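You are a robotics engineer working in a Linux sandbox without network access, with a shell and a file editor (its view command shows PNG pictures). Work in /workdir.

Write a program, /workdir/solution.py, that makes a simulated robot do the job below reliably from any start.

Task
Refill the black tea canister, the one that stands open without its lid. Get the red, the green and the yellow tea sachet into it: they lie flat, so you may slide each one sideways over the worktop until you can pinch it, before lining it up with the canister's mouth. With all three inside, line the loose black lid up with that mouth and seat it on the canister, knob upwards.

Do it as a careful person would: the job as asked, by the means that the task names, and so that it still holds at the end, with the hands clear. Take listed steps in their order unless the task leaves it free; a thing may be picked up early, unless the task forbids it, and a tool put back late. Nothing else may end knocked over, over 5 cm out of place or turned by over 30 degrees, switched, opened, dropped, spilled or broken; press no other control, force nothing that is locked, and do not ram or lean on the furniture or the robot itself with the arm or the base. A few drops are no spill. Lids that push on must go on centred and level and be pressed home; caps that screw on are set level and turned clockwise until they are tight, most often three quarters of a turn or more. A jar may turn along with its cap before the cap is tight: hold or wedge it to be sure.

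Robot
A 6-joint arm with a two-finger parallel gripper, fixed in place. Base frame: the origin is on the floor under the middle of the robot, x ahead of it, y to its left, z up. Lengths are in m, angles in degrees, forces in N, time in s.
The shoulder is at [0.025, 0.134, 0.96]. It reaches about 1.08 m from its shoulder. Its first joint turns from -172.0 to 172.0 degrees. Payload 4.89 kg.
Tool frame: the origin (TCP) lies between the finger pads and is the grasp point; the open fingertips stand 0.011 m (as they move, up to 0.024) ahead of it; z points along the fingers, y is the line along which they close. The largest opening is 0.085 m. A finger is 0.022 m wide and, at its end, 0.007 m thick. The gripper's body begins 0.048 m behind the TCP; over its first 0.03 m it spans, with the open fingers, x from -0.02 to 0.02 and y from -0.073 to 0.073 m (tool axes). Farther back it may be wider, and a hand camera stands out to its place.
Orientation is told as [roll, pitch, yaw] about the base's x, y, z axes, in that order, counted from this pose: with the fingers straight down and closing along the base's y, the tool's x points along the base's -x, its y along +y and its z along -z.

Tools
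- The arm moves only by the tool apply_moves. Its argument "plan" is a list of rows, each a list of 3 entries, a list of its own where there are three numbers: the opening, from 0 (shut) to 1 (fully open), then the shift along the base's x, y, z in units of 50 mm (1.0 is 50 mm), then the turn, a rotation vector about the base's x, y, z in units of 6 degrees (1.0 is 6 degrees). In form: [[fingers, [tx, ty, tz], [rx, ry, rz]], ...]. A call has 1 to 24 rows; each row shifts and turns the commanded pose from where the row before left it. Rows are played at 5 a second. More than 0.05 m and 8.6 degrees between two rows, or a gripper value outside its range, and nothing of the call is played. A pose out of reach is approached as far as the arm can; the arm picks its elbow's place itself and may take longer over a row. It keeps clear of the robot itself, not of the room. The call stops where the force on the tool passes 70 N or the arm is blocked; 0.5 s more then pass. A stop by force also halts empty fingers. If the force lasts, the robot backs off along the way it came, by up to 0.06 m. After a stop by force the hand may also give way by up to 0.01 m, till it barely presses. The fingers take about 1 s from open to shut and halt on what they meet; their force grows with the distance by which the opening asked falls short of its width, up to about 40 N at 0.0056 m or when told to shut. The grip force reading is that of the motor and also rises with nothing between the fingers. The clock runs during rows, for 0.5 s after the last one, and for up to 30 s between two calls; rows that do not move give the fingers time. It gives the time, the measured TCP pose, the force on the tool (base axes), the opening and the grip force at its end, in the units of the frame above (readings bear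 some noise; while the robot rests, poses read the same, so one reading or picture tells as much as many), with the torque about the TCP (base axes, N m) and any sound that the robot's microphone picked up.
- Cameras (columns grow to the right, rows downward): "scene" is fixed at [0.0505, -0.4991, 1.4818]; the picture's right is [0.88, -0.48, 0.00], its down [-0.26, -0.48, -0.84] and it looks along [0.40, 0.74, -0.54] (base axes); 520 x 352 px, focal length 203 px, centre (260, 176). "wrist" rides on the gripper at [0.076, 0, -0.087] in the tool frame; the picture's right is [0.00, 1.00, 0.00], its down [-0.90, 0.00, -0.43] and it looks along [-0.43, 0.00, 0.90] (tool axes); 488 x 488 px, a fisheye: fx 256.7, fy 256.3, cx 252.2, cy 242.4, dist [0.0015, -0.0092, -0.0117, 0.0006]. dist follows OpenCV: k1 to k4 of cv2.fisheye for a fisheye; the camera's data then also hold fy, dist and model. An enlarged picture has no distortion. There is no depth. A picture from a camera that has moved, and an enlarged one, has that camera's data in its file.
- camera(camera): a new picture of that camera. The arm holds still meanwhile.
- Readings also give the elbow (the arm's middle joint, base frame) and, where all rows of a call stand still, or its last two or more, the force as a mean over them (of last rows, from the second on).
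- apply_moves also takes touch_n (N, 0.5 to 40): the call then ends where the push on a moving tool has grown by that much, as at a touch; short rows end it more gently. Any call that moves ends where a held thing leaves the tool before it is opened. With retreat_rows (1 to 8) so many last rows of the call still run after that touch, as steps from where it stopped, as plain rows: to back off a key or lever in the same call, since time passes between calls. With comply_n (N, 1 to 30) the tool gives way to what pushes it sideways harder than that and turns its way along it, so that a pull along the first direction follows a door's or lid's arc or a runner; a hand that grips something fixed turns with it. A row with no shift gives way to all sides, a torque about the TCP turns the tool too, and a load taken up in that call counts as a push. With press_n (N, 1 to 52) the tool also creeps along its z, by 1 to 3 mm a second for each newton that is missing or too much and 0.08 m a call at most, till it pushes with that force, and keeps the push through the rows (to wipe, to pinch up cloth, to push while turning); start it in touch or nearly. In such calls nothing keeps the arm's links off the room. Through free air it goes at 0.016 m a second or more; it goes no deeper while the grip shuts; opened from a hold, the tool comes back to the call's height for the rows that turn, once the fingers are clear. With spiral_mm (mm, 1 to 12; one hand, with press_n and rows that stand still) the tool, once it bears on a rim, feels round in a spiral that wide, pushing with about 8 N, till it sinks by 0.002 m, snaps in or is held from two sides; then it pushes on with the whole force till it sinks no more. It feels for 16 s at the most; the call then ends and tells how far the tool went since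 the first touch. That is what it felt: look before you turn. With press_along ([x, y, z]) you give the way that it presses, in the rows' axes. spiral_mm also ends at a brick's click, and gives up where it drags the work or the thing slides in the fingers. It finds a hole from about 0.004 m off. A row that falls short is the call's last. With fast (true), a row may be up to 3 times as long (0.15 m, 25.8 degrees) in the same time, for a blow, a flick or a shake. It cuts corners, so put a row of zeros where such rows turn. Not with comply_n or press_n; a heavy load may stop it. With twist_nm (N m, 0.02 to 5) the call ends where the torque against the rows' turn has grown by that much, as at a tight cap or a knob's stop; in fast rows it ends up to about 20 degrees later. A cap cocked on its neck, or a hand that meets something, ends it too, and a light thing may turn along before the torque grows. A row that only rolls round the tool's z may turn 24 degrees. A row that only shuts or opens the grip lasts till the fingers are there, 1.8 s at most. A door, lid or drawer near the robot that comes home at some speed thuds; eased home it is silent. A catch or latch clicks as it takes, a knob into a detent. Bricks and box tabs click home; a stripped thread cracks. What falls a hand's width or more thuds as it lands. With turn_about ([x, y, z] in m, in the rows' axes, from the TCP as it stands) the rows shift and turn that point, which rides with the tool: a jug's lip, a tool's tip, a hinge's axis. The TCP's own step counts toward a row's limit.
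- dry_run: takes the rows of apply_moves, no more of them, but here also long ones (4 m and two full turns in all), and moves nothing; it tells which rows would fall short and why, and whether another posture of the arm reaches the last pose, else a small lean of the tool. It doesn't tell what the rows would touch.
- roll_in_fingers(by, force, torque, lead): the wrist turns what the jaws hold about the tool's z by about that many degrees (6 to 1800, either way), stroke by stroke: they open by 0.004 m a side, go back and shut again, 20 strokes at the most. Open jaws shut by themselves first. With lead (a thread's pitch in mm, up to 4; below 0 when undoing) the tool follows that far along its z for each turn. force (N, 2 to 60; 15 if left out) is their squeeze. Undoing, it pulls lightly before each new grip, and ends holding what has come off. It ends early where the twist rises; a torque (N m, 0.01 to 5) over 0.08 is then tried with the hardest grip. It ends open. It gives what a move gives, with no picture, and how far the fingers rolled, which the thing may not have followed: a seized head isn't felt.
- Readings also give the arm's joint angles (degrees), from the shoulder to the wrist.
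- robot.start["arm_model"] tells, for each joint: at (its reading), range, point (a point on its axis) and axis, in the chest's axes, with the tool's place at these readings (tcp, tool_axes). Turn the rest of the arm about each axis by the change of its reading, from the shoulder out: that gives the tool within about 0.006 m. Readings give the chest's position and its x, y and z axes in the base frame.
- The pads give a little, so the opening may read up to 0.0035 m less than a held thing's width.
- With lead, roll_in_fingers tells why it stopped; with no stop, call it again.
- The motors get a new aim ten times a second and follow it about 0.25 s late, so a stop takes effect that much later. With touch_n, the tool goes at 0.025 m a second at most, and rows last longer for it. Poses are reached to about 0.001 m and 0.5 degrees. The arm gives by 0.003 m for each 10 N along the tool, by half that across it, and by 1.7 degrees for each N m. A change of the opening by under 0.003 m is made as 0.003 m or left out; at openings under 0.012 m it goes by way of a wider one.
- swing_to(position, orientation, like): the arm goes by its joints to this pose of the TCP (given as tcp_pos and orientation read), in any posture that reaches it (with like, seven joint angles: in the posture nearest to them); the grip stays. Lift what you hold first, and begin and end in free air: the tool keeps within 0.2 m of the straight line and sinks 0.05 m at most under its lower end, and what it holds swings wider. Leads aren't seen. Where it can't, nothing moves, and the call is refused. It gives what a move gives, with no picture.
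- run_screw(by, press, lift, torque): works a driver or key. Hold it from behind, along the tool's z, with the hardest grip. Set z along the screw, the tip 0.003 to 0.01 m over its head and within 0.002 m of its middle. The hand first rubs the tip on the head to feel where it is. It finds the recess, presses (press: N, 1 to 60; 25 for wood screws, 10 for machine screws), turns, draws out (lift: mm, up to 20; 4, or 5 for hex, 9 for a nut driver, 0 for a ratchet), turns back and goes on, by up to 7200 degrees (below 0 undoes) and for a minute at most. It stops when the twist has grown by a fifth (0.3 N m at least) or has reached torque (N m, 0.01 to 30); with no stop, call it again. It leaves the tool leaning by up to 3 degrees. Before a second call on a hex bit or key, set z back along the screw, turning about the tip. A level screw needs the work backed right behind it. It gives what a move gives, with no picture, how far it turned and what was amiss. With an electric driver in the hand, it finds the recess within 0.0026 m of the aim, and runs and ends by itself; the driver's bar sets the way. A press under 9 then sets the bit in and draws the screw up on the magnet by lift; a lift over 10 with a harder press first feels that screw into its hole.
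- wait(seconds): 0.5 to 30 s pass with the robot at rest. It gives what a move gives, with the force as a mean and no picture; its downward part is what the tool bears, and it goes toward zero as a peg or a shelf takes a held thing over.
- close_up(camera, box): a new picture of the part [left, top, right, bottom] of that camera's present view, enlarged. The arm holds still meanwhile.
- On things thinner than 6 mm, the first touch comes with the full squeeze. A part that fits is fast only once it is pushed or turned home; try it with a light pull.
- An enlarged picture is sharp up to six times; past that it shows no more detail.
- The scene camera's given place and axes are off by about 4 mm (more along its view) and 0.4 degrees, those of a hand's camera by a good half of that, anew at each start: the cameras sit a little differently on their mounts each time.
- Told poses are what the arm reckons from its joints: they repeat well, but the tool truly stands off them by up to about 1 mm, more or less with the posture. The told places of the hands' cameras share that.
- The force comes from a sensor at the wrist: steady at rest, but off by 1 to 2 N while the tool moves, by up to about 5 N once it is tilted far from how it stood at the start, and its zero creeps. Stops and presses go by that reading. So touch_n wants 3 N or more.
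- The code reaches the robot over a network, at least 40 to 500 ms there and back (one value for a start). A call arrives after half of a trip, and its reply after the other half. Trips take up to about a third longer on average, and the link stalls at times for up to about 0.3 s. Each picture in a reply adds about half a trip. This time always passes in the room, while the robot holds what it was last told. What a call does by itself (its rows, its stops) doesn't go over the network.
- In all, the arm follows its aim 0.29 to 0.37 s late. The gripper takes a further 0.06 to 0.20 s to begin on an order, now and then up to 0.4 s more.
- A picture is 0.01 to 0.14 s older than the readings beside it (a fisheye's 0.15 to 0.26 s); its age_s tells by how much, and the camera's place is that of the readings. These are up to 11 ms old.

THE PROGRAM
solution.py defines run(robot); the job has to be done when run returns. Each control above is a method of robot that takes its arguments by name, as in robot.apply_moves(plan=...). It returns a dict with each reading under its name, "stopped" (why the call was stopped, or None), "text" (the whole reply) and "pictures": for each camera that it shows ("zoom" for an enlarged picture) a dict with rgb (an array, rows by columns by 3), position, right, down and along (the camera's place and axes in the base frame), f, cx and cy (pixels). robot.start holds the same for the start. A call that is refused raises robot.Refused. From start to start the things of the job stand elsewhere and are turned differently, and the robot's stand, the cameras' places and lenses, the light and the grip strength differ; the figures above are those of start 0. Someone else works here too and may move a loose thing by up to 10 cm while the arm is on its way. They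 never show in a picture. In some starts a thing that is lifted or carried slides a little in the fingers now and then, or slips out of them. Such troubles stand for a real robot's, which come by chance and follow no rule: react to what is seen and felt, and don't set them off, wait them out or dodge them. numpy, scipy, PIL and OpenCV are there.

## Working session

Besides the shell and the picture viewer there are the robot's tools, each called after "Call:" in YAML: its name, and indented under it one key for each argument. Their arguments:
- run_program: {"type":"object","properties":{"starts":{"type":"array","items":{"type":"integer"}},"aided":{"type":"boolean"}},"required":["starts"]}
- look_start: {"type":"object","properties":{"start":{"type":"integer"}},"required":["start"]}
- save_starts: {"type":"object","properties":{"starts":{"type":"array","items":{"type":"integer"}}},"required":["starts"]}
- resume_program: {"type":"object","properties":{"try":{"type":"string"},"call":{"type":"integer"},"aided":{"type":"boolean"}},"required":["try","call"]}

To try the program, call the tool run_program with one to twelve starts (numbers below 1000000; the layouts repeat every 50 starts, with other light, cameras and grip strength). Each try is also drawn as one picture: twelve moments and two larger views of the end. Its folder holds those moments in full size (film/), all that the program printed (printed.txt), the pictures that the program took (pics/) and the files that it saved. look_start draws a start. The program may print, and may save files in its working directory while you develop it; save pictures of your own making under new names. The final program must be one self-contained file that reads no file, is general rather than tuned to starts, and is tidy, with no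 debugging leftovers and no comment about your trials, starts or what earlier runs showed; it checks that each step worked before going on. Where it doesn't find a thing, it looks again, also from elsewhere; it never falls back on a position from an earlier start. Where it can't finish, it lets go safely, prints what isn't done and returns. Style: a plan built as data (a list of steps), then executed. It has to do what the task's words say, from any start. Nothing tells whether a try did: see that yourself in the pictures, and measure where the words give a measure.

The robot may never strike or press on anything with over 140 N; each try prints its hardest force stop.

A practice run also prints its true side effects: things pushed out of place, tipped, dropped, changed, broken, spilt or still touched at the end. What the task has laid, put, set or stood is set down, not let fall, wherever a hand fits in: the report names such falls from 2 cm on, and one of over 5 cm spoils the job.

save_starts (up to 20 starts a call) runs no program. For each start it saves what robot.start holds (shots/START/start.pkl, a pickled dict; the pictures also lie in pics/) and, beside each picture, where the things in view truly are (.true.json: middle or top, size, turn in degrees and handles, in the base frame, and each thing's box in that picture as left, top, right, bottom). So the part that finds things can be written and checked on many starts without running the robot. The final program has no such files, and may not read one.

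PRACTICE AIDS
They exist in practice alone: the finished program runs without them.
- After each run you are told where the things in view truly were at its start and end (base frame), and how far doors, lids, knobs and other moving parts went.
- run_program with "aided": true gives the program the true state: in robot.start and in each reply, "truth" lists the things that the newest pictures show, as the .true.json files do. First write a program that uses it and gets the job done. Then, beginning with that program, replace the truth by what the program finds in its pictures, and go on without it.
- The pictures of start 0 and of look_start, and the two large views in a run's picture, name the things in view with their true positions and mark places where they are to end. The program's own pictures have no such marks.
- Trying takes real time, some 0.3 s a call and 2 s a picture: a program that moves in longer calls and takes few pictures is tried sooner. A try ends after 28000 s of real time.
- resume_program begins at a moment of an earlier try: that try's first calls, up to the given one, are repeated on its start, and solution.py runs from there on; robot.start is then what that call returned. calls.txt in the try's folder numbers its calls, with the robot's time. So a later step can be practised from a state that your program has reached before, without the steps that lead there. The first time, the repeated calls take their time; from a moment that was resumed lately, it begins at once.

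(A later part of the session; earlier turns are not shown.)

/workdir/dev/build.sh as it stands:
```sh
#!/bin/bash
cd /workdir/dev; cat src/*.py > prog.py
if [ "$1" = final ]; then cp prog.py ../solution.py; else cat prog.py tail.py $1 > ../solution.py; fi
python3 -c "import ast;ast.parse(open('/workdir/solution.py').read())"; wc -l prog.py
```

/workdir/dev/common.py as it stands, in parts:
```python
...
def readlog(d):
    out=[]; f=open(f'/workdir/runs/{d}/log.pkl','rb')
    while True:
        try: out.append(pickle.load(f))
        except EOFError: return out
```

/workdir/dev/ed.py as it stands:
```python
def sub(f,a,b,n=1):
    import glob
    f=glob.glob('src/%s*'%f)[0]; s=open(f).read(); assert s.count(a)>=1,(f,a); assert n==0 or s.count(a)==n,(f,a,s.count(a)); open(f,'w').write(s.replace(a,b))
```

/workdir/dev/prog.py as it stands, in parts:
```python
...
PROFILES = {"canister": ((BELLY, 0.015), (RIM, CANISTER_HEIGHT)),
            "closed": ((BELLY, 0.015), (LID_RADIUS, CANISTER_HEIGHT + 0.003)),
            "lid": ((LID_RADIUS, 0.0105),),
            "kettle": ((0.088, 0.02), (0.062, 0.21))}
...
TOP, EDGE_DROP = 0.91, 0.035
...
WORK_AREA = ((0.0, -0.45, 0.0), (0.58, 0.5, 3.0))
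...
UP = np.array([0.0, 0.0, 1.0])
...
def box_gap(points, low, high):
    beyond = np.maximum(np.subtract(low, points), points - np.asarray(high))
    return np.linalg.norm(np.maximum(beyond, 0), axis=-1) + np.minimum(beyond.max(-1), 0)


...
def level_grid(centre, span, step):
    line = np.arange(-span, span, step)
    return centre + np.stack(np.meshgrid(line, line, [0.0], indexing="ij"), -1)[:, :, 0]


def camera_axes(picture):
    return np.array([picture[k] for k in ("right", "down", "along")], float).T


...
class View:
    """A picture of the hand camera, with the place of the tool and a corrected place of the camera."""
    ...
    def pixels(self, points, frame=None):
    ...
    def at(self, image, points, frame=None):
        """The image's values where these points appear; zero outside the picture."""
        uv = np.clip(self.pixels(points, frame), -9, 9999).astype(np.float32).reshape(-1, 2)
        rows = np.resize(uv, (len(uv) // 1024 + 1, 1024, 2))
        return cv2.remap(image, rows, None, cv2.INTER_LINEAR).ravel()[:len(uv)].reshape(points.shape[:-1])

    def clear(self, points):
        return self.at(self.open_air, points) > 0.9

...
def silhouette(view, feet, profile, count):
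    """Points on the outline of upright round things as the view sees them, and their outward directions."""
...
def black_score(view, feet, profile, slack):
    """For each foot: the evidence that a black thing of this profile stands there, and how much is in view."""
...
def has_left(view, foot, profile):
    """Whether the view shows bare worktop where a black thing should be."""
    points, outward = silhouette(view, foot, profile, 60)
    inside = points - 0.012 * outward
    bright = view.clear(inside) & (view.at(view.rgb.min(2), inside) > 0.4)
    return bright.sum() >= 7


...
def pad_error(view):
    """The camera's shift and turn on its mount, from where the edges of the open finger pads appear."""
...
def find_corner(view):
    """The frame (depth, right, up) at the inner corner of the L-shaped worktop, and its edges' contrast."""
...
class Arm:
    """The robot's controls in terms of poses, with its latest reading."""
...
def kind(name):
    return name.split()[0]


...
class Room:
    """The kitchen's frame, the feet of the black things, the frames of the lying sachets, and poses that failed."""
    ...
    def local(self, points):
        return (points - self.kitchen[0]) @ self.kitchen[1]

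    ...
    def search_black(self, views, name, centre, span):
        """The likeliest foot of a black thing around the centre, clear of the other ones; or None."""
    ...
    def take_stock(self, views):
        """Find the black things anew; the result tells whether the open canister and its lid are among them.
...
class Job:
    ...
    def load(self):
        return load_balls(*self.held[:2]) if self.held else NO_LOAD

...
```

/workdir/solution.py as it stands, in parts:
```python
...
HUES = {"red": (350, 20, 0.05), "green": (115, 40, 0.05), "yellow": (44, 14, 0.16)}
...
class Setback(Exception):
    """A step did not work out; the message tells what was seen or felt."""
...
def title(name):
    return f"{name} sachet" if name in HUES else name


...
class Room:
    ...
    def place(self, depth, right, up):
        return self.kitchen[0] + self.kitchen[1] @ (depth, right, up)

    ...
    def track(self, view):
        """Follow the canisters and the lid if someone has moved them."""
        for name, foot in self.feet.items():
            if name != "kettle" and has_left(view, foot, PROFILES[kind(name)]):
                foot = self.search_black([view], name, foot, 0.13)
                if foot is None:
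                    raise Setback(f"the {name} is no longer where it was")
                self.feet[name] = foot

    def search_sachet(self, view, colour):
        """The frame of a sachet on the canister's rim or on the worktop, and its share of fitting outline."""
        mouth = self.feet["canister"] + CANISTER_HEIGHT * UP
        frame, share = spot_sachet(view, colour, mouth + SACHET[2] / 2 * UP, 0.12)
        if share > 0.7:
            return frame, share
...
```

```bash
cd /workdir; cat dev/src/10_head* dev/src/40_arm*; sed -n 1,110p dev/src/50_room*
```

```text
"""Refill the open tea canister with the three sachets and seat its lid.

A pose is [x, y, z, yaw, pitch] in metres and degrees: the fingers always close along a level
line. With a positive pitch the hand leans back so that its camera rides on top.
"""
from collections import namedtuple
from contextlib import suppress
from copy import deepcopy
from itertools import product

import cv2
import numpy as np
from scipy.optimize import least_squares
from scipy.spatial.transform import Rotation

# Sizes of the things (m).
SACHET = np.array([0.062, 0.072, 0.005])
BELLY, RIM, MOUTH, CANISTER_HEIGHT = 0.0685, 0.0586, 0.055, 0.145
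LID_RADIUS, LID_PLUG, LID_DOME, LID_HEIGHT = 0.06, 0.008, 0.021, 0.048
KNOB_RADIUS, KNOB_HEIGHT = 0.019, 0.0415
SEATED = CANISTER_HEIGHT - LID_PLUG
# The rings (radius, height) that make up a black thing's outline.
PROFILES = {"canister": ((BELLY, 0.015), (RIM, CANISTER_HEIGHT)),
            "closed": ((BELLY, 0.015), (LID_RADIUS, CANISTER_HEIGHT + 0.003)),
            "lid": ((LID_RADIUS, 0.0105),),
            "kettle": ((0.088, 0.02), (0.062, 0.21))}
# The cones (depth and right from the thing's foot, foot radius, top radius, height) that the arm keeps out of.
KEEP_OUT = {"canister": ((0, 0, 0.076, 0.063, 0.151),),
            "closed": ((0, 0, 0.08, 0.068, 0.165), (0, 0, 0.03, 0.03, 0.195)),
            "lid": ((0, 0, 0.063, 0.062, 0.023), (0, 0, 0.025, 0.025, 0.054)),
            "kettle": ((0, 0, 0.1, 0.078, 0.25), (-0.11, 0, 0.042, 0.042, 0.225), (-0.035, -0.085, 0.036, 0.036, 0.05))}

# Colours: hue, its spread and the least chroma; and the mix of red, green and blue that shows each best.
HUES = {"red": (350, 20, 0.05), "green": (115, 40, 0.05), "yellow": (44, 14, 0.16)}
TINTS = {"red": (1, -1, 0), "green": (-0.7, 1, -0.3), "yellow": (0.5, 0.5, -1)}
HUES_IN_SHADE = {"red": (-45, 16), "yellow": (16, 62), "green": (62, 165)}

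# The fitted kitchen. Boxes (low, high) are in (depth, right, up) from the worktop's inner corner.
TOP, EDGE_DROP = 0.91, 0.035
FITTINGS = (((0.595, -2.0, 0.0), (2.0, 2.0, 3.0)),  # wall
            ((0.275, -0.165, 1.345), (2.0, 2.0, 3.0)),  # wall cupboard
            ((0.070, -2.0, 0.0), (2.0, -0.338, TOP + 0.014)),  # sink
            ((0.30, -0.70, 0.0), (2.0, -0.50, 1.35)))  # tap
WORK_AREA = ((0.0, -0.45, 0.0), (0.58, 0.5, 3.0))
SAFE_GROUND = ((0.10, -0.24, 0.0), (0.58, 0.2, 3.0))  # what slips from the hand here stays on the worktop
# Places (depth, right, up, yaw, pitch) for the camera, and places (depth, right) to turn the hand at.
OVERVIEW, PLAIN_SPOT = (-0.2, -0.2, 1.36, -25, 0), (-0.16, 0.08, 1.12, -90, 0)
SURVEY_SPOTS = ((0.0, 0.14, 1.30, 15, -15), (0.10, -0.08, 1.30, -5, -10), (0.08, -0.36, 1.30, -40, -15))
SEARCH_SPOTS = ((0.28, -0.05, 1.25, -170, 30), (0.34, -0.30, 1.27, -150, 30), (0.16, 0.10, 1.27, -175, 35))
HUBS = tuple(product((0.17, 0.11, 0.05, -0.05), (-0.3, -0.21, -0.1, 0.03)))
# The approach to the canister's mouth: how far before it the hand stops to look, and by how much it tilts the thing.
Approach = namedtuple("Approach", "stops tilt")
FOR_SACHET, FOR_LID, PITCHES = Approach((0.09,), 0), Approach((0.17, 0.09), 7), (0, 10, 20, 30, 40, 50, 60)

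# The arm and the hand.
AXIS, SHOULDER_SIDE, UPPER_ARM, FOREARM = np.array([0.06, 0.0, 0.96]), 0.1335, 0.425, 0.392
WRIST, HAND_LENGTH, REACH, ROLL_LIMIT = 0.0997, 0.242, 0.803, 169
LINK_RADII = (0.047, 0.045, 0.043, 0.055, 0.066, 0.06, 0.064, 0.064, 0.064)  # from the wrist to the forearm
# At these swings of the base the upper arm may rise so far before the elbow nears the robot's mast.
MAST_SWINGS, MAST_RISES = (25, 40), (120, 101)
WIDEST, PAD_HALF, PADS_IN_PICTURE = 0.085, 0.011, [132, 190, 372, 430]
TRAVEL, EASY_YAW = TOP + CANISTER_HEIGHT + 0.065, -110
UP = np.array([0.0, 0.0, 1.0])
NO_LOAD = np.zeros((0, 4))

Way = namedtuple("Way", "cost poses opening load")


class Setback(Exception):
    """A step did not work out; the message tells what was seen or felt."""


# ---------------------------------------------------------------- the arm's controls

class Arm:
    """The robot's controls in terms of poses, with its latest reading."""

    def __init__(self, robot):
        self.robot, self.reading, self.grip = robot, robot.start, WIDEST
        picture = robot.start["pictures"]["wrist"]
        self.mount = (picture["position"] - self.pose[:3]) @ self.axes, self.axes.T @ camera_axes(picture)
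        self.error = np.zeros(6)
        self.first_view = View(picture, self.reading, self.mount, self.error)

    @property
    def axes(self):
        return Rotation.from_euler("xyz", self.reading["orientation"], degrees=True).as_matrix() * (-1, 1, -1)

    @property
    def pose(self):
        """The measured pose; its yaw counts whole turns of the last joint."""
        x, y, z = self.axes.T
        pose = np.append(self.reading["tcp_pos"], (bearing(y) - 90, np.degrees(np.arctan2(x[2], -z[2]))))
        pose[3] += 360 * np.round((arm_posture(pose[None])[1][0] - self.reading["joint angles"][-1]) / 360)
        return pose

    @property
    def opening(self):
        return self.reading["opening"]

    @property
    def leaning(self):
        return "leant on" in self.reading["text"]

    def row(self, shift=(0, 0, 0), turn=(0, 0, 0)):
        return [float(self.grip / WIDEST), [float(s) / 0.05 for s in shift], [float(t) / 6 for t in turn]]

    def play(self, rows, **options):
        """Play the rows; the result is why the arm stopped short, or None."""
        for first in range(0, len(rows), 24):
            leant_before = self.leaning
            try:
                self.reading = self.robot.apply_moves(plan=rows[first:first + 24], **options)
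            except self.robot.Refused as refusal:
                raise Setback(f"a move was refused: {refusal}") from None
            if self.leaning and not leant_before:
                raise Setback("a link of the arm has met something")
            if self.reading["stopped"]:
                return self.reading["stopped"]
        return None

    def move(self, *goals, step=0.04, **options):
        """Follow straight lines through the goals; the result is why the arm stopped short, or None."""
        here, axes, rows = self.pose, self.axes, []
        for goal in goals:
            for pose in between(here, goal, step, 7.0)[1:]:
                turn = Rotation.from_matrix(tool_axes(pose) @ axes.T).as_rotvec(degrees=True)
                parts = int(np.linalg.norm(turn) // 8) + 1
                rows += [self.row((pose[:3] - here[:3]) / parts, turn / parts)] * parts
                here, axes = pose, tool_axes(pose)
            rows.append(self.row())
        return self.play(rows + [self.row()], **options)

    def go(self, *goals, **options):
        """Move, and insist on arriving."""
        stopped = self.move(*goals, **options)
        if not stopped and np.linalg.norm(self.pose[:3] - goals[-1][:3]) > 0.0015:
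            stopped = self.move(goals[-1], **options)
        if stopped or not near(self.pose, goals[-1]):
            raise Setback(f"a move ended early: {stopped or 'it fell short'}")

    def touch(self, goal, step=0.004):
        """Go gently towards a goal until something is felt."""
        if not self.move(goal, step=step, touch_n=4):
            raise Setback("nothing was felt where a touch was due")

    def press(self, force):
        self.play([self.row()] * 10, press_n=force, press_along=[0, 0, -1])

    def set_grip(self, opening):
        if abs(opening - self.grip) > 0.001:
            self.grip = opening
            self.play([self.row()] * 5)

    def view(self, box=None):
        reply = self.robot.close_up(camera="wrist", box=box) if box else self.robot.camera(camera="wrist")
        return View(reply["pictures"]["zoom" if box else "wrist"], self.reading, self.mount, self.error)


# ---------------------------------------------------------------- what is known of the room

def kind(name):
    return name.split()[0]


def title(name):
    return f"{name} sachet" if name in HUES else name


def overlap(frame, other):
    """Whether one of two sachets lies on the other."""
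    face = level_grid(np.zeros(3), 0.5, 0.099).reshape(-1, 3) * SACHET
    return box_gap((frame[0] + face @ frame[1].T - other[0]) @ other[1], -SACHET / 2, SACHET / 2).min() < -0.001


class Room:
    """The kitchen's frame, the feet of the black things, the frames of the lying sachets, and poses that failed."""

    def __init__(self):
        self.kitchen, self.feet, self.sachets, self.shunned = None, {}, {}, []

    def local(self, points):
        return (points - self.kitchen[0]) @ self.kitchen[1]

    def place(self, depth, right, up):
        return self.kitchen[0] + self.kitchen[1] @ (depth, right, up)

    def exposure(self, points):
        """How far these points stray at most from where a falling thing would stay on the worktop."""
        return max(box_gap(self.local(points), *SAFE_GROUND).max(), 0)

    def pile(self, colour):
        """This sachet and those that lie under or on it."""
        return [name for name, frame in self.sachets.items() if overlap(self.sachets[colour], frame)]

    def gap(self, points, *skip):
        """Each point's distance from everything but the things to skip."""
        local = self.local(points)
        gaps = [box_gap(local, *box) for box in FITTINGS]
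        gaps += [cone_gap(local, self.local(foot) + (depth, right, 0), *cone)
                 for name, foot in self.feet.items() if name not in skip
                 for depth, right, *cone in KEEP_OUT[kind(name)]]
        gaps += [box_gap((points - origin) @ axes, -SACHET / 2, SACHET / 2) - 0.002
                 for colour, (origin, axes) in self.sachets.items() if colour not in skip]
        return np.min(gaps, 0)

    def worth(self, spot, *skip):
        """How good a place is for taking a thing from: open around and above, safe and well within reach."""
        return (min(self.gap(spot, *skip), 0.13) + min(self.gap(spot + 0.6 * UP), 0.08) / 2 - 2 * self.exposure(spot)
                - max(np.linalg.norm((spot - AXIS)[:2]) - 0.76, 0))

    def spare(self, poses, opening, load, skip):
        """For each pose, the least room left to things and to the arm's own limits."""
        slack, _, links = arm_posture(poses)
        balls = np.vstack([hand_balls(opening), load])
        radii = np.append(balls[:, 3], LINK_RADII)
        gaps = self.gap(np.hstack([placed(balls, poses), links]), skip) - radii
        return np.minimum(gaps.min(1), slack)

    def price(self, way, taken):
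        """A way's cost: less if it is the one already taken, more if it ends much like one that failed."""
        return (way.cost - 1.5 * bool(taken and all(map(near, way.poses, taken.poses)))
                + 2 * sum(near(way.poses[-1], pose, 0.08, 20) for pose in self.shunned))

    def cheapest(self, ways, skip=None, taken=None, least=0.0):
        """The cheapest way that is clear, or None. Tight ways cost more."""
        best, lowest = None, np.inf
        for cost, way in sorted(((self.price(way, taken), way) for way in ways), key=lambda pair: pair[0]):
            if cost >= lowest:
                break
            poses = np.vstack([between(a, b, 0.02, 10) for a, b in zip(way.poses, way.poses[1:])])
            spare = self.spare(poses, way.opening, way.load, skip).min()
            cost += 1.2 * ramp(spare, 0.012, 0.0) + 100 * max(-spare, 0)
            if spare >= least and cost < lowest:
                best, lowest = way, cost
        return best

    def route(self, start, goal, opening, load):
        """Poses that lead up from the start and over to the goal: directly, or turning the hand at a hub."""
        ways = []
        for slant in (0, 1):
            up = raised(start, TRAVEL, slant)
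            routes = [[up, goal]]
            for spot in HUBS:
                hub = self.place(*spot, max(min(up[2], goal[2]), TRAVEL))
                routes.append([up, np.append(hub, up[3:]), np.append(hub, goal[3:]), goal])
            for poses in routes:
                places = np.array([start] + poses)[:, :3]
                cost = np.linalg.norm(np.diff(places, axis=0), axis=1).sum() + 0.2 * len(poses)
                ways.append(Way(cost + (10 * self.exposure(places[1:]) if len(load) else 0),
                                [start] + poses, opening, load))
        way = self.cheapest(ways, least=min(self.spare(np.array([start, goal]), opening, load, None).min(), 0) - 0.003)
        if way is None:
            raise Setback("there is no clear route for the arm")
        return way.poses[1:]

    def search_black(self, views, name, centre, span):
        """The likeliest foot of a black thing around the centre, clear of the other ones; or None."""
        profile = PROFILES[kind(name)]
        feet = level_grid(centre * (1, 1, 0) + TOP * UP, span, 0.008).reshape(-1, 3)
        free = box_gap(self.local(feet), *WORK_AREA) < 0
        for other, foot in self.feet.items():
            if other != name:
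                free &= np.linalg.norm((feet - foot)[:, :2], axis=1) > (0.13 if other == "kettle" else 0.105)
        feet = feet[free]
        if len(feet) == 0:
            return None
        evidence, seen = np.array([black_score(view, feet, profile, 0.008) for view in views]).transpose(1, 0, 2)
        score = evidence.sum(0) / (seen.sum(0) + 0.3)
```

```bash
cd /workdir/dev; ./build.sh; cat tail.py; cat replay.py; cat t40.py | head -50; ls ../runs | sed 's/_start.*//' | sort | uniq -c | tr '\n' ' '; nproc
```

```text
1316 prog.py


class Recorder:
    def __init__(s, robot):
        import pickle
        s.r=robot; s.start=robot.start; s.Refused=robot.Refused; s.f=open('log.pkl','wb'); s.p=pickle
        s.p.dump(('start',{},robot.start),s.f); s.f.flush()
    def __getattr__(s, name):
        def call(**k):
            r=getattr(s.r,name)(**k); s.p.dump((name,k,r),s.f); s.f.flush(); return r
        return call
_run=run
def run(robot):
    _run(Recorder(robot))
"""replay.py run [n]: feed a recorded run to the present source; prints measuring errors where truth was recorded"""
import sys,time
from common import readlog
exec(open('prog.py').read())
np.set_printoptions(precision=1,suppress=True,linewidth=200)
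NM={'red':'black tea sachet','green':'green tea sachet','yellow':'camomile sachet','lid':'tea canister lid','canister':'tea canister'}
class End(BaseException): pass
class Fake:
    class Refused(Exception): pass
    def __init__(s,L): s.L=L; s.start=L[0][2]; s.i=0; s.truth={}
    def __getattr__(s,name):
        def call(**k):
            s.i+=1
            if s.i>=len(s.L) or s.L[s.i][0]!=name: raise End(f'end at {s.i} {name}')
            r=s.L[s.i][2]
            if name=='camera': s.truth={t['name']:t for t in r.get('truth',[])}
            return r
        return call
def hooks(fake):
    ob,os_,ol=Job.measure_black,Job.measure_sachets,Job.measure_load
    def terr(name,p,view,dz):
        t=fake.truth.get(NM[name])
        if not t: return ''
        y=view.tool[1][:,1]; A=np.array([np.cross(UP,y)*-1,y,UP]).T
        return ((p+dz*UP-t['centre'])@A*1000)
    def mb(s,view,name):
        ob(s,view,name); print('  ',fake.i,name,terr(name,s.room.feet[name],view,0.024 if name=='lid' else 0.0725),round(LAST[0],2))
    def ms(s,view,c):
        os_(s,view,c); print('  ',fake.i,c,terr(c,s.room.sachets[c][0],view,0))
    def ml(s,view):
        b=s.held.frame[0]; ol(s,view); n=s.held.name; print('  ',fake.i,'held',n,terr(n,view.tool[0]+view.tool[1]@s.held.frame[0],view,0.024*(n=='lid')),'prior',terr(n,view.tool[0]+view.tool[1]@b,view,0.024*(n=='lid')),round(LAST[0],2))
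    Job.measure_black,Job.measure_sachets,Job.measure_load=mb,ms,ml
    return lambda: (setattr(Job,'measure_black',ob),setattr(Job,'measure_sachets',os_),setattr(Job,'measure_load',ol))
LAST=[0]; _fo=fit_outline
def fit_outline(*a,**k):
    r=_fo(*a,**k); LAST[0]=r[1]; return r
if __name__=='__main__':
  for d in sys.argv[1:]:
    print(d); f=Fake(readlog(d)); undo=hooks(f)
    try: run(f)
    except End as e: print(e)
    undo()
from common import readlog
import os
exec(open('prog.py').read())
NM={'black tea sachet':'red','green tea sachet':'green','camomile sachet':'yellow'}
res={}
for d in sorted(os.listdir('../runs')):
    if d[:3] not in ('023','024','025','026','027','034'): continue
    L=readlog(d)
    class R: start=L[0][2]
    if 'wrist' not in (R.start.get('pictures') or {}): continue
    arm=Arm(R)
    for i,(n,k,r) in enumerate(L):
        if 'tcp_pos' in r: rd=r
        if n!='camera': continue
        T={t['name']:t for t in r.get('truth') or []}
        if 'tea canister' not in T: continue
        foot=np.array([*T['tea canister']['centre'][:2],0.91]); eye=np.array(r['pictures']['wrist']['position'])
        if np.linalg.norm(eye-foot-0.315*UP)>0.008 or rd['grip_force']>5: continue
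        ins=sorted((t['centre'][2],NM[k]) for k,t in T.items() if k in NM and np.linalg.norm(np.array(t['centre'][:2])-foot[:2])<0.05 and t['centre'][2]<1)
        got=topmost_colour(View(r['pictures']['wrist'],rd,arm.mount,np.zeros(6)),foot); want=ins[-1][1] if ins else None
        res.setdefault((want,got),[]).append((d,i,rd['orientation'][1]))
for k,v in res.items(): print(k,len(v),v[:4] if k[0]!=k[1] else '')
      1 002       1 005       1 006       1 007       1 008       4 009      10 010       2 011       1 012       8 013       8 014       3 015       6 016       1 017       1 018       1 019       1 020       1 021       1 022       6 023       4 024       8 025       5 026       6 027      12 028       1 029       1 030       1 031      12 032      12 033       4 034      12 035      12 036 2
```

Call:
run_program:
  starts: [41]

```text
start 41: the program ran to its end; ended at 312 s after 126 calls; force stops 0; side effects: none; picture: runs/037_start41/film.png
truly, at the start (base frame, m): black tea sachet middle [0.67, 0.552, 0.912], turned -56.0 degrees; tea canister middle [0.818, 0.521, 0.982], turned -45.0 degrees; green tea sachet middle [0.595, 0.417, 0.912], turned -128.0 degrees; camomile sachet middle [0.774, 0.364, 0.912], turned -98.0 degrees; tea canister lid middle [0.953, 0.231, 0.934], turned -65.0 degrees
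truly, at the end (base frame, m): tea canister middle [0.816, 0.517, 0.982], turned -47.0 degrees; tea canister lid middle [0.815, 0.516, 1.071], turned -59.0 degrees; sugar canister lid middle [1.025, 0.46, 1.071], turned -45.0 degrees; sugar canister middle [1.025, 0.46, 0.982], turned -45.0 degrees; coffee canister lid middle [1.138, 0.361, 1.071], turned -45.0 degrees; kettle switch middle [0.973, 0.077, 0.948], turned to 0.0 degrees (shut 0.0, open 14.0); kettle lid middle [1.078, 0.046, 1.125], turned to -0.0 degrees (shut 0.0, open 82.0)
truly, parts that move: dishwasher program dial turns from 0 (shut) to 240 (open) degrees: -0 at the start, -0 to -0 on the way, -0 at the end; kettle switch turns from 0 (shut) to 14 (open) degrees: 0 at the start, 0 to 0 on the way, 0 at the end; kettle lid turns from 0 (shut) to 82 (open) degrees: -0 at the start, -0 to -0 on the way, -0 at the end; right sink cupboard door turns from 0 (shut) to 95 (open) degrees: 0 at the start, 0 to 0 on the way, 0 at the end
Done: the worktop is surveyed.
Done: the red sachet is in the canister.
Done: the green sachet is in the canister.
Done: the yellow sachet is in the canister.
Done: the lid is seated.
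Done: the hand is clear.
```

```bash
cd /workdir/dev; cat > t41.py <<'E'
from common import readlog
import json
exec(open('prog.py').read())
np.set_printoptions(precision=3,suppress=True,linewidth=200)
L=readlog('037_start41')
class R: start=L[0][2]
arm=Arm(R)
def pic(n,d='036_start41',k='wrist'):
    p={a:(np.array(b) if isinstance(b,list) else b) for a,b in json.load(open(f'../runs/{d}/pics/{n}_{k}.json')).items()}
    p['rgb']=cv2.imread(f'../runs/{d}/pics/{n}_{k}.png')[...,::-1].copy(); return p
def view(n,opening=0.085,err=np.zeros(6),k='wrist'):
    p=pic(n,k=k); ax=camera_axes(p)@arm.mount[1].T
    return View(p,{'opening':opening,'tcp_pos':p['position']-ax@arm.mount[0]},arm.mount,err)
if __name__=='__main__':
    room=Room(); room.kitchen,_=find_corner(view('004')); err,sh=pad_error(view('006',k='zoom')); print(err,sh,room.kitchen[0])
    for g,later in ((('010','012','015'),()),(('129','131','133'),('137',)),(('143','145','147'),('151','154'))):
        if g[0]!='010': room.feet['canister']=np.array([0.882,0.578,0.91])
        print(room.take_stock([view(n,err=err) for n in g]),room.feet)
        for n in later:
            v=view(n,err=err); print(n,{k:has_left(v,f,PROFILES[kind(k)]) for k,f in room.feet.items()})
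E
python3 t41.py
```

```text
[ 0.001  0.004  0.005  0.    -0.     0.002] 1.0 [0.679 0.136 0.   ]
True {'kettle': array([1.063, 0.048, 0.91 ]), 'closed 2': array([1.022, 0.458, 0.91 ]), 'closed 3': array([1.143, 0.36 , 0.91 ]), 'lid': array([0.952, 0.23 , 0.91 ]), 'canister': array([0.812, 0.517, 0.91 ])}
True {'kettle': array([1.063, 0.048, 0.91 ]), 'closed 1': array([1.022, 0.457, 0.91 ]), 'closed 3': array([1.143, 0.36 , 0.91 ]), 'lid': array([0.952, 0.23 , 0.91 ]), 'canister': array([0.878, 0.573, 0.91 ])}
137 {'kettle': np.False_, 'closed 1': np.False_, 'closed 3': np.False_, 'lid': np.False_, 'canister': np.False_}
True {'kettle': array([1.063, 0.048, 0.91 ]), 'closed 2': array([1.022, 0.457, 0.91 ]), 'closed 3': array([1.143, 0.36 , 0.91 ]), 'lid': array([0.952, 0.23 , 0.91 ]), 'canister': array([0.878, 0.573, 0.91 ])}
151 {'kettle': np.False_, 'closed 2': np.False_, 'closed 3': np.False_, 'lid': np.False_, 'canister': np.False_}
154 {'kettle': np.False_, 'closed 2': np.False_, 'closed 3': np.False_, 'lid': np.False_, 'canister': np.False_}
```

```bash
cd /workdir/dev; rm -f a.png; cat > t42.py <<'E'
from t41 import *
room=Room(); room.kitchen,_=find_corner(view('004')); err,sh=pad_error(view('006',k='zoom'))
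room.feet['canister']=np.array([0.882,0.578,0.91]); room.take_stock([view(n,err=err) for n in ('129','131','133')])
ims=[]
for n,op in (('118',0.085),('122',0.06),('137',0.085),('151',0.085)):
    v=view(n,op,err); im=(np.clip(v.rgb[...,::-1],0,1)**0.6*255).astype(np.uint8).copy(); im=cv2.resize(im,None,fx=1.5,fy=1.5)
    for k,f in room.feet.items():
        pts,out=silhouette(v,f,PROFILES[kind(k)],60); ins=pts-0.012*out
        val=v.at(v.rgb.min(2),ins); c=v.clear(ins); b=c&(val>0.4)
        print(n,k,c.sum(),b.sum(),np.sort(val[c])[-9:], 'search',room.search_black([v],k,f,0.13))
        for uv,cc,bb in zip(v.pixels(ins),c,b):
            if cc: cv2.circle(im,tuple(int(x*1.5) for x in uv),2,(0,0,255) if bb else (0,255,0),-1)
    cv2.putText(im,n,(3,14),0,0.5,(0,255,255),1); ims.append(im)
cv2.imwrite('a.png',np.vstack([np.hstack(ims[:2]),np.hstack(ims[2:])]))
E
python3 t42.py
```

```text
118 kettle 0 0 [] search None
118 closed 1 60 0 [0.235 0.26  0.285 0.327 0.345 0.37  0.382 0.389 0.396] search None
118 closed 3 60 0 [0.018 0.018 0.018 0.018 0.02  0.022 0.023 0.023 0.077] search [1.135 0.358 0.91 ]
118 lid 60 0 [0.066 0.066 0.068 0.073 0.078 0.083 0.085 0.085 0.092] search [0.952 0.229 0.91 ]
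118 canister 60 0 [0.066 0.073 0.073 0.073 0.076 0.081 0.082 0.087 0.093] search [0.884 0.571 0.91 ]
122 kettle 3 0 [0.004 0.011 0.016] search None
122 closed 1 45 12 [0.575 0.607 0.643 0.67  0.692 0.704 0.717 0.721 0.728] search None
122 closed 3 43 0 [0.06  0.06  0.061 0.061 0.061 0.062 0.063 0.063 0.066] search [1.135 0.357 0.91 ]
122 lid 42 0 [0.078 0.078 0.083 0.087 0.111 0.114 0.127 0.129 0.132] search None
122 canister 27 0 [0.029 0.03  0.031 0.041 0.042 0.049 0.057 0.067 0.074] search [0.884 0.579 0.91 ]
137 kettle 5 0 [0.008 0.016 0.024 0.038 0.04 ] search None
137 closed 1 60 6 [0.325 0.344 0.383 0.417 0.449 0.467 0.492 0.494 0.504] search None
137 closed 3 60 0 [0.029 0.029 0.031 0.031 0.031 0.031 0.048 0.054 0.127] search [1.135 0.358 0.91 ]
137 lid 60 0 [0.073 0.078 0.079 0.079 0.088 0.091 0.097 0.097 0.097] search [0.951 0.229 0.91 ]
137 canister 38 0 [0.046 0.057 0.064 0.073 0.077 0.089 0.1   0.112 0.12 ] search [0.882 0.572 0.91 ]
151 kettle 4 0 [0.02  0.024 0.035 0.048] search None
151 closed 1 60 6 [0.319 0.353 0.38  0.428 0.48  0.487 0.498 0.503 0.504] search None
151 closed 3 60 0 [0.026 0.026 0.027 0.03  0.03  0.031 0.037 0.055 0.117] search [1.135 0.358 0.91 ]
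151 lid 60 0 [0.072 0.072 0.076 0.08  0.082 0.084 0.095 0.101 0.104] search [0.952 0.229 0.91 ]
151 canister 39 0 [0.044 0.045 0.056 0.059 0.068 0.079 0.105 0.117 0.129] search [0.882 0.572 0.91 ]
```

View /workdir/dev/a.png

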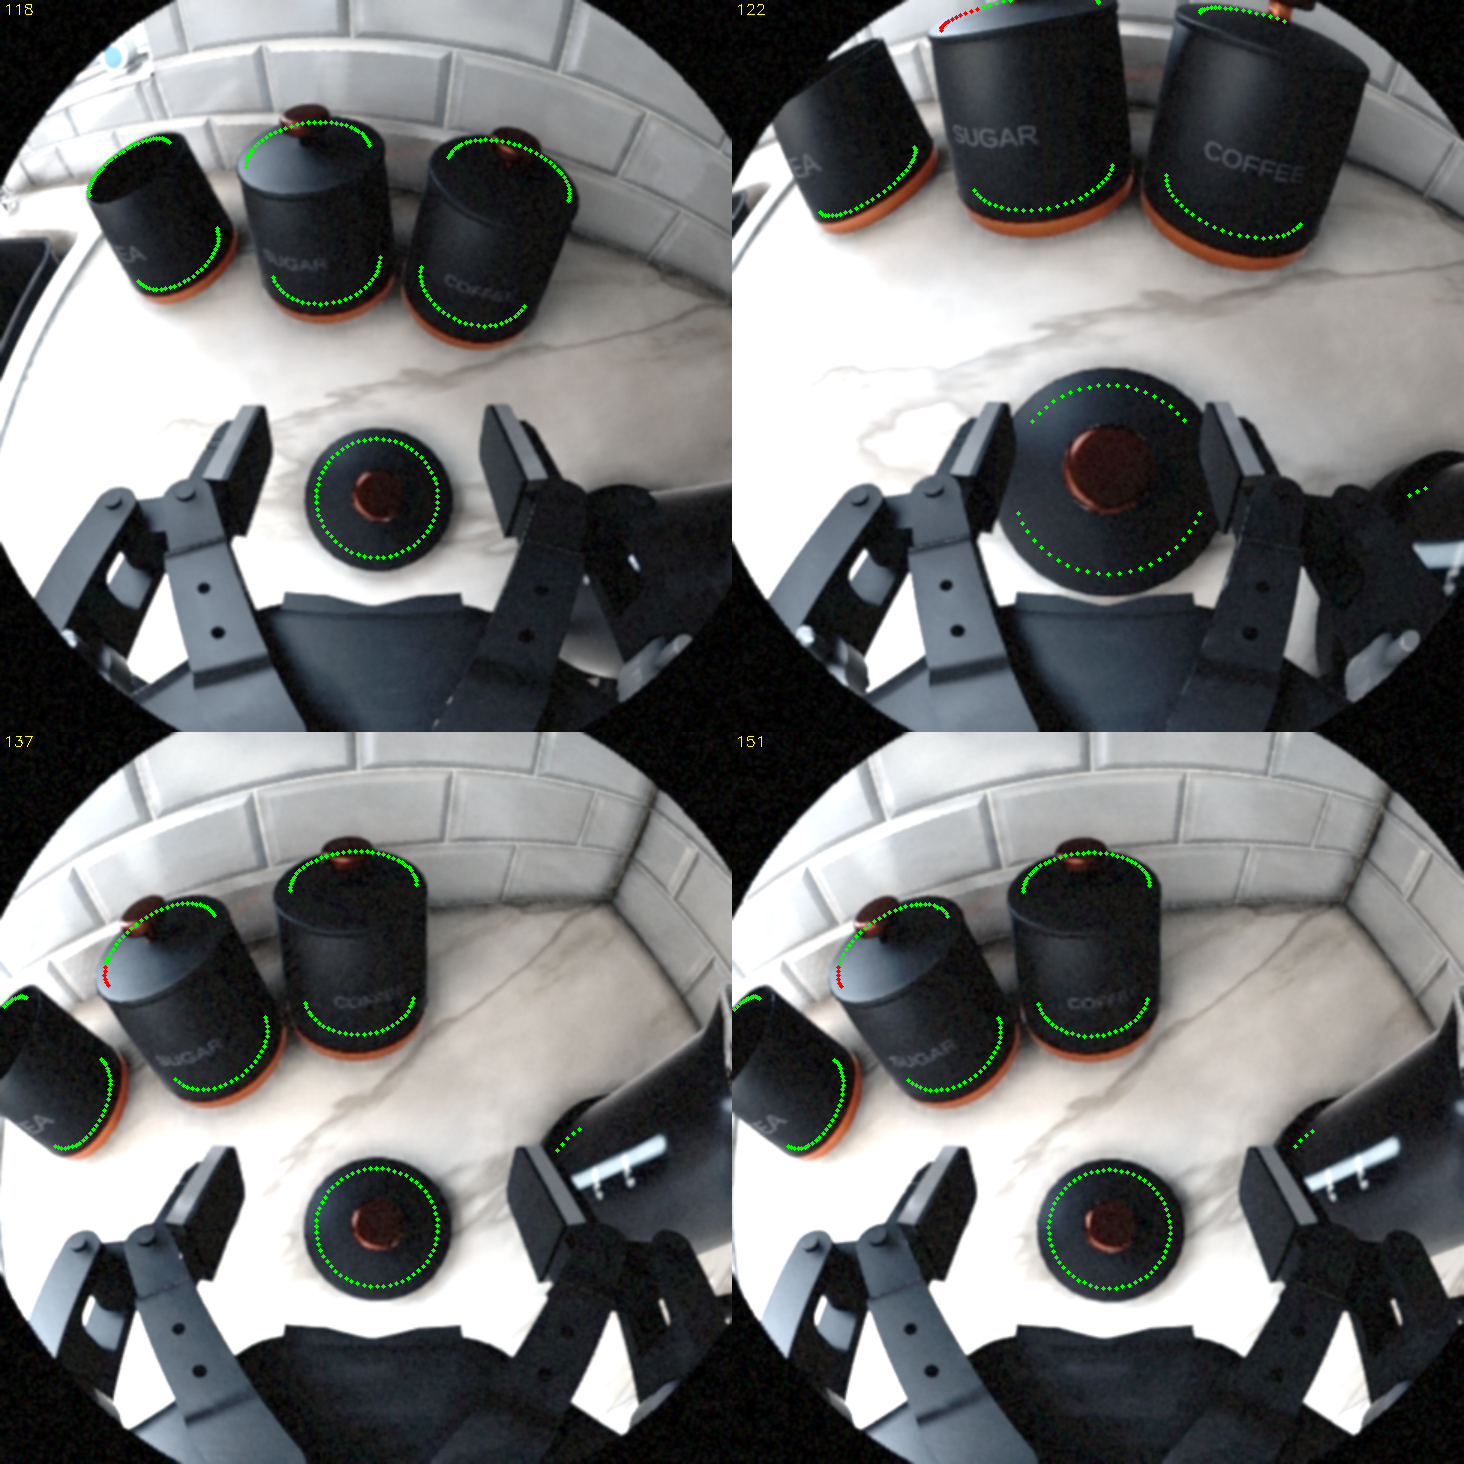

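```bash
cd /workdir/dev; cat > t43.py <<'E'
"""for every logged picture: bright counts and best places of the closed canisters and the loose lid"""
from common import readlog
import os,sys,pickle
exec(open('prog.py').read())
def best_place(room,view,name,centre):
    profile=PROFILES[kind(name)]
    feet=level_grid(centre*(1,1,0)+TOP*UP,0.13,0.008).reshape(-1,3)
    free=box_gap(room.local(feet),*WORK_AREA)<0
    for other,foot in room.feet.items():
        if other!=name: free&=np.linalg.norm((feet-foot)[:,:2],axis=1)>(0.13 if other=='kettle' else 0.105)
    feet=feet[free]
    if not len(feet): return 9,0
    e,s=black_score(view,feet,profile,0.008); sc=e/(s+0.3); b=sc.argmax()
    return np.linalg.norm((feet[b]-centre)[:2]),sc[b]
out=[]; k=int(sys.argv[1])
runs=[d for d in sorted(os.listdir('../runs')) if d[:3] in ('023','024','025','026','027','028','032','033','035','037')]
for d in runs[k::2]:
    L=readlog(d)
    class R: start=L[0][2]
    if 'wrist' not in (R.start.get('pictures') or {}): continue
    arm=Arm(R); V=[]; err=np.zeros(6)
    for i,(n,kw,r) in enumerate(L):
        if 'tcp_pos' in r: rd=r
        if n=='close_up':
            e,sh=pad_error(View(r['pictures']['zoom'],rd,arm.mount,np.zeros(6))); err=e if sh>0.5 else err; V=V[-1:]; 
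        if n=='camera': V.append((i,rd,View(r['pictures']['wrist'],rd,arm.mount,err)))
    room=Room(); room.kitchen,_=find_corner(V[0][2])
    if not room.take_stock([v for _,_,v in V[1:4]]): print(d,'no stock'); continue
    lidgone=False
    for i,rd,v in V[4:]:
        if rd['grip_force']>5 and 0.03<rd['opening']<0.045: lidgone=True
        if rd['grip_force']>5: continue
        for name,f in room.feet.items():
            if name=='kettle' or name=='lid' and lidgone: continue
            pts,o=silhouette(v,f,PROFILES[kind(name)],60); ins=pts-0.012*o
            c=v.clear(ins); b=int((c&(v.at(v.rgb.min(2),ins)>0.4)).sum())
            out.append((d,i,name,lidgone,int(c.sum()),b)+(best_place(room,v,name,f) if b>=3 else (0,0)))
pickle.dump(out,open(f'gl{k}.pkl','wb'))
E
(OMP_NUM_THREADS=1 python3 t43.py 0 & OMP_NUM_THREADS=1 python3 t43.py 1; wait); python3 - <<'E'
import pickle,collections
o=pickle.load(open('/workdir/dev/gl0.pkl','rb'))+pickle.load(open('/workdir/dev/gl1.pkl','rb'))
print(len(o),len({x[0] for x in o}))
for kd in ('closed','lid','canister'):
    s=[x for x in o if x[2].startswith(kd)]
    print(kd,len(s),sorted(collections.Counter(min(x[5],7) for x in s).items()))
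    g=collections.defaultdict(list)
    for x in s:
        if x[5]>=3: g[x[0]].append(x)
    for d,xs in sorted(g.items()): print('  ',d,len(xs),' '.join(f'{x[1]}{"L"*x[3]}:{x[5]}/{x[4]},{x[6]*1000:.0f}mm,{x[7]:.2f}' for x in xs[:6]))
E
```

```text
Traceback (most recent call last):
  File "/workdir/dev/t43.py", line 27, in <module>
    room=Room(); room.kitchen,_=find_corner(V[0][2])
                                            ~^^^
IndexError: list index out of range
Traceback (most recent call last):
  File "<stdin>", line 2, in <module>
FileNotFoundError: [Errno 2] No such file or directory: '/workdir/dev/gl1.pkl'
```

```bash
cd /workdir/dev; sed -i 's/^    room=Room(); room.kitchen/    if len(V)<5: continue\n    room=Room(); room.kitchen/' t43.py; cat > t44.py <<'E'
import pickle,collections
o=pickle.load(open('/workdir/dev/gl0.pkl','rb'))+pickle.load(open('/workdir/dev/gl1.pkl','rb'))
print(len(o),len({x[0] for x in o}))
for kd in ('closed','lid','canister'):
    s=[x for x in o if x[2].startswith(kd)]
    print(kd,len(s),sorted(collections.Counter(min(x[5],7) for x in s).items()))
    g=collections.defaultdict(list)
    for x in s:
        if x[5]>=3: g[x[0]].append(x)
    for d,xs in sorted(g.items()): print('  ',d,len(xs),' '.join(f'{x[1]}{"L"*x[3]}:{x[5]}/{x[4]},{x[6]*1000:.0f}mm,{x[7]:.2f}' for x in xs[:6]))
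E
OMP_NUM_THREADS=1 python3 t43.py 1; python3 t44.py
```

```text
7749 77
closed 3928 [(0, 3927), (1, 1)]
lid 1857 [(0, 1805), (1, 17), (2, 6), (3, 2), (4, 6), (5, 3), (6, 1), (7, 17)]
   024_start12 3 119:60/60,125mm,-0.89 121:60/60,142mm,-0.85 123:59/60,142mm,-0.82
   024_start27 3 239:60/60,170mm,-0.41 241:60/60,176mm,-0.50 243:34/34,69mm,0.00
   024_start33 5 115:60/60,181mm,-0.64 117:60/60,165mm,-0.61 119:60/60,165mm,-0.68 122:19/19,112mm,0.00 125:21/21,130mm,0.11
   027_start12 13 60:4/60,6mm,0.49 62:5/46,6mm,0.24 99:3/60,6mm,0.49 205:8/60,21mm,0.77 209:4/60,21mm,0.77 221:8/60,21mm,0.77
   032_start63 1 68:4/53,6mm,0.59
   033_start67 1 36:3/46,3mm,0.67
   033_start76 3 111:18/60,25mm,0.77 118:9/60,25mm,0.77 121:16/51,14mm,0.70
canister 1964 [(0, 1882), (1, 1), (2, 5), (3, 6), (4, 3), (5, 2), (6, 1), (7, 64)]
   023_start10 1 117L:4/52,12mm,0.61
   023_start24 1 103L:28/60,12mm,-0.06
   023_start29 11 13:8/40,84mm,0.75 24:18/56,77mm,0.74 27:34/52,77mm,0.64 30:20/22,77mm,0.45 47:25/42,82mm,0.67 50:11/14,73mm,0.26
   023_start6 1 102L:8/47,6mm,0.40
   024_start27 1 279L:3/43,6mm,0.61
   024_start33 1 156L:12/43,14mm,0.25
   025_start1 1 248L:3/60,6mm,0.72
   025_start14 1 242L:26/60,131mm,0.13
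   025_start19 1 594L:15/60,170mm,0.21
   025_start21 1 298L:7/50,8mm,0.42
   025_start5 1 253L:9/47,12mm,0.34
   025_start8 1 243L:26/60,12mm,-0.00
   026_start19 1 148L:14/60,170mm,0.20
   026_start21 1 233L:6/49,8mm,0.43
   026_start5 1 102L:8/47,12mm,0.36
   027_start1 1 127L:5/60,8mm,0.71
   027_start12 1 336L:4/45,14mm,0.65
   027_start14 1 280L:25/60,131mm,0.12
   027_start5 2 138:4/60,15mm,0.50 150:3/60,15mm,0.49
   027_start8 1 235L:25/60,12mm,-0.00
   028_start63 41 33:25/25,74mm,0.42 38:41/60,78mm,0.77 40:41/60,74mm,0.77 42:28/55,78mm,0.77 45:25/25,74mm,0.42 59:41/60,78mm,0.77
   028_start79 3 25:5/57,14mm,0.74 27:3/60,14mm,0.69 39:3/60,14mm,0.72
   035_start117 1 53:7/60,14mm,0.73
```

```bash
cd /workdir/dev; cp -r src src_036; python3 - <<'E'
from ed import sub
sub('50','''        """Follow the canisters and the lid if someone has moved them."""
        for name, foot in self.feet.items():
            if name != "kettle" and has_left(view, foot, PROFILES[kind(name)]):
                foot = self.search_black([view], name, foot, 0.13)
                if foot is None:
                    raise Setback(f"the {name} is no longer where it was")
                self.feet[name] = foot
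''','''        """Follow the canisters and the lid if someone has moved them.

        Glare on a lid can look like bare worktop, so a thing that seems gone is doubted only once at each place.
        """
        for name, foot in self.feet.items():
            if name != "kettle" and has_left(view, foot, PROFILES[kind(name)]):
                found = self.search_black([view], name, foot, 0.13)
                if found is not None:
                    self.feet[name] = found
                elif all(np.linalg.norm(foot - place) > 0.012 for place in self.doubted):
                    self.doubted.append(foot)
                    raise Setback(f"the {title(name)} is not seen where it was")
''')
sub('50','''    return f"{name} sachet" if name in HUES else name
''','''    return f"{name} sachet" if name in HUES else "closed canister" if kind(name) == "closed" else name
''')
sub('50','''        self.kitchen, self.feet, self.sachets, self.shunned = None, {}, {}, []
''','''        self.kitchen, self.feet, self.sachets, self.shunned, self.doubted = None, {}, {}, [], []
''')
E
./build.sh final; cat > t45.py <<'E'
from t41 import *
room=Room(); room.kitchen,_=find_corner(view('004')); err,sh=pad_error(view('006',k='zoom'))
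room.take_stock([view(n,err=err) for n in ('010','012','015')])
room.track(view('045',0.085,err)); print('after the move',room.feet['canister'])
room.feet['canister']=np.array([0.882,0.578,0.91])
for k in range(3):
    try: room.track(view('122',0.06,err)); print('passed',room.feet)
    except Setback as s: print('Setback',s); room.take_stock([view(n,err=err) for n in (('129','131','133'),('143','145','147'))[k%2]])
E
python3 t45.py; grep -n "room.track\|self.look()" ../solution.py; awk 'length>120{print FNR": "length}' ../solution.py
```

```text
1321 prog.py
after the move [0.882 0.579 0.91 ]
Setback the closed canister is not seen where it was
passed {'kettle': array([1.063, 0.048, 0.91 ]), 'closed 1': array([1.022, 0.457, 0.91 ]), 'closed 3': array([1.143, 0.36 , 0.91 ]), 'lid': array([0.952, 0.23 , 0.91 ]), 'canister': array([0.878, 0.573, 0.91 ])}
passed {'kettle': array([1.063, 0.048, 0.91 ]), 'closed 1': array([1.022, 0.457, 0.91 ]), 'closed 3': array([1.143, 0.36 , 0.91 ]), 'lid': array([0.952, 0.23 , 0.91 ]), 'canister': array([0.878, 0.573, 0.91 ])}
941:        self.room.track(view)
1002:            view = self.look()
1074:        view = self.look()
1083:            self.room.track(view)
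1119:        self.measure_sachets(self.look(), colour)
1160:            view = self.look()
1172:        self.look()
1233:        self.look()
```

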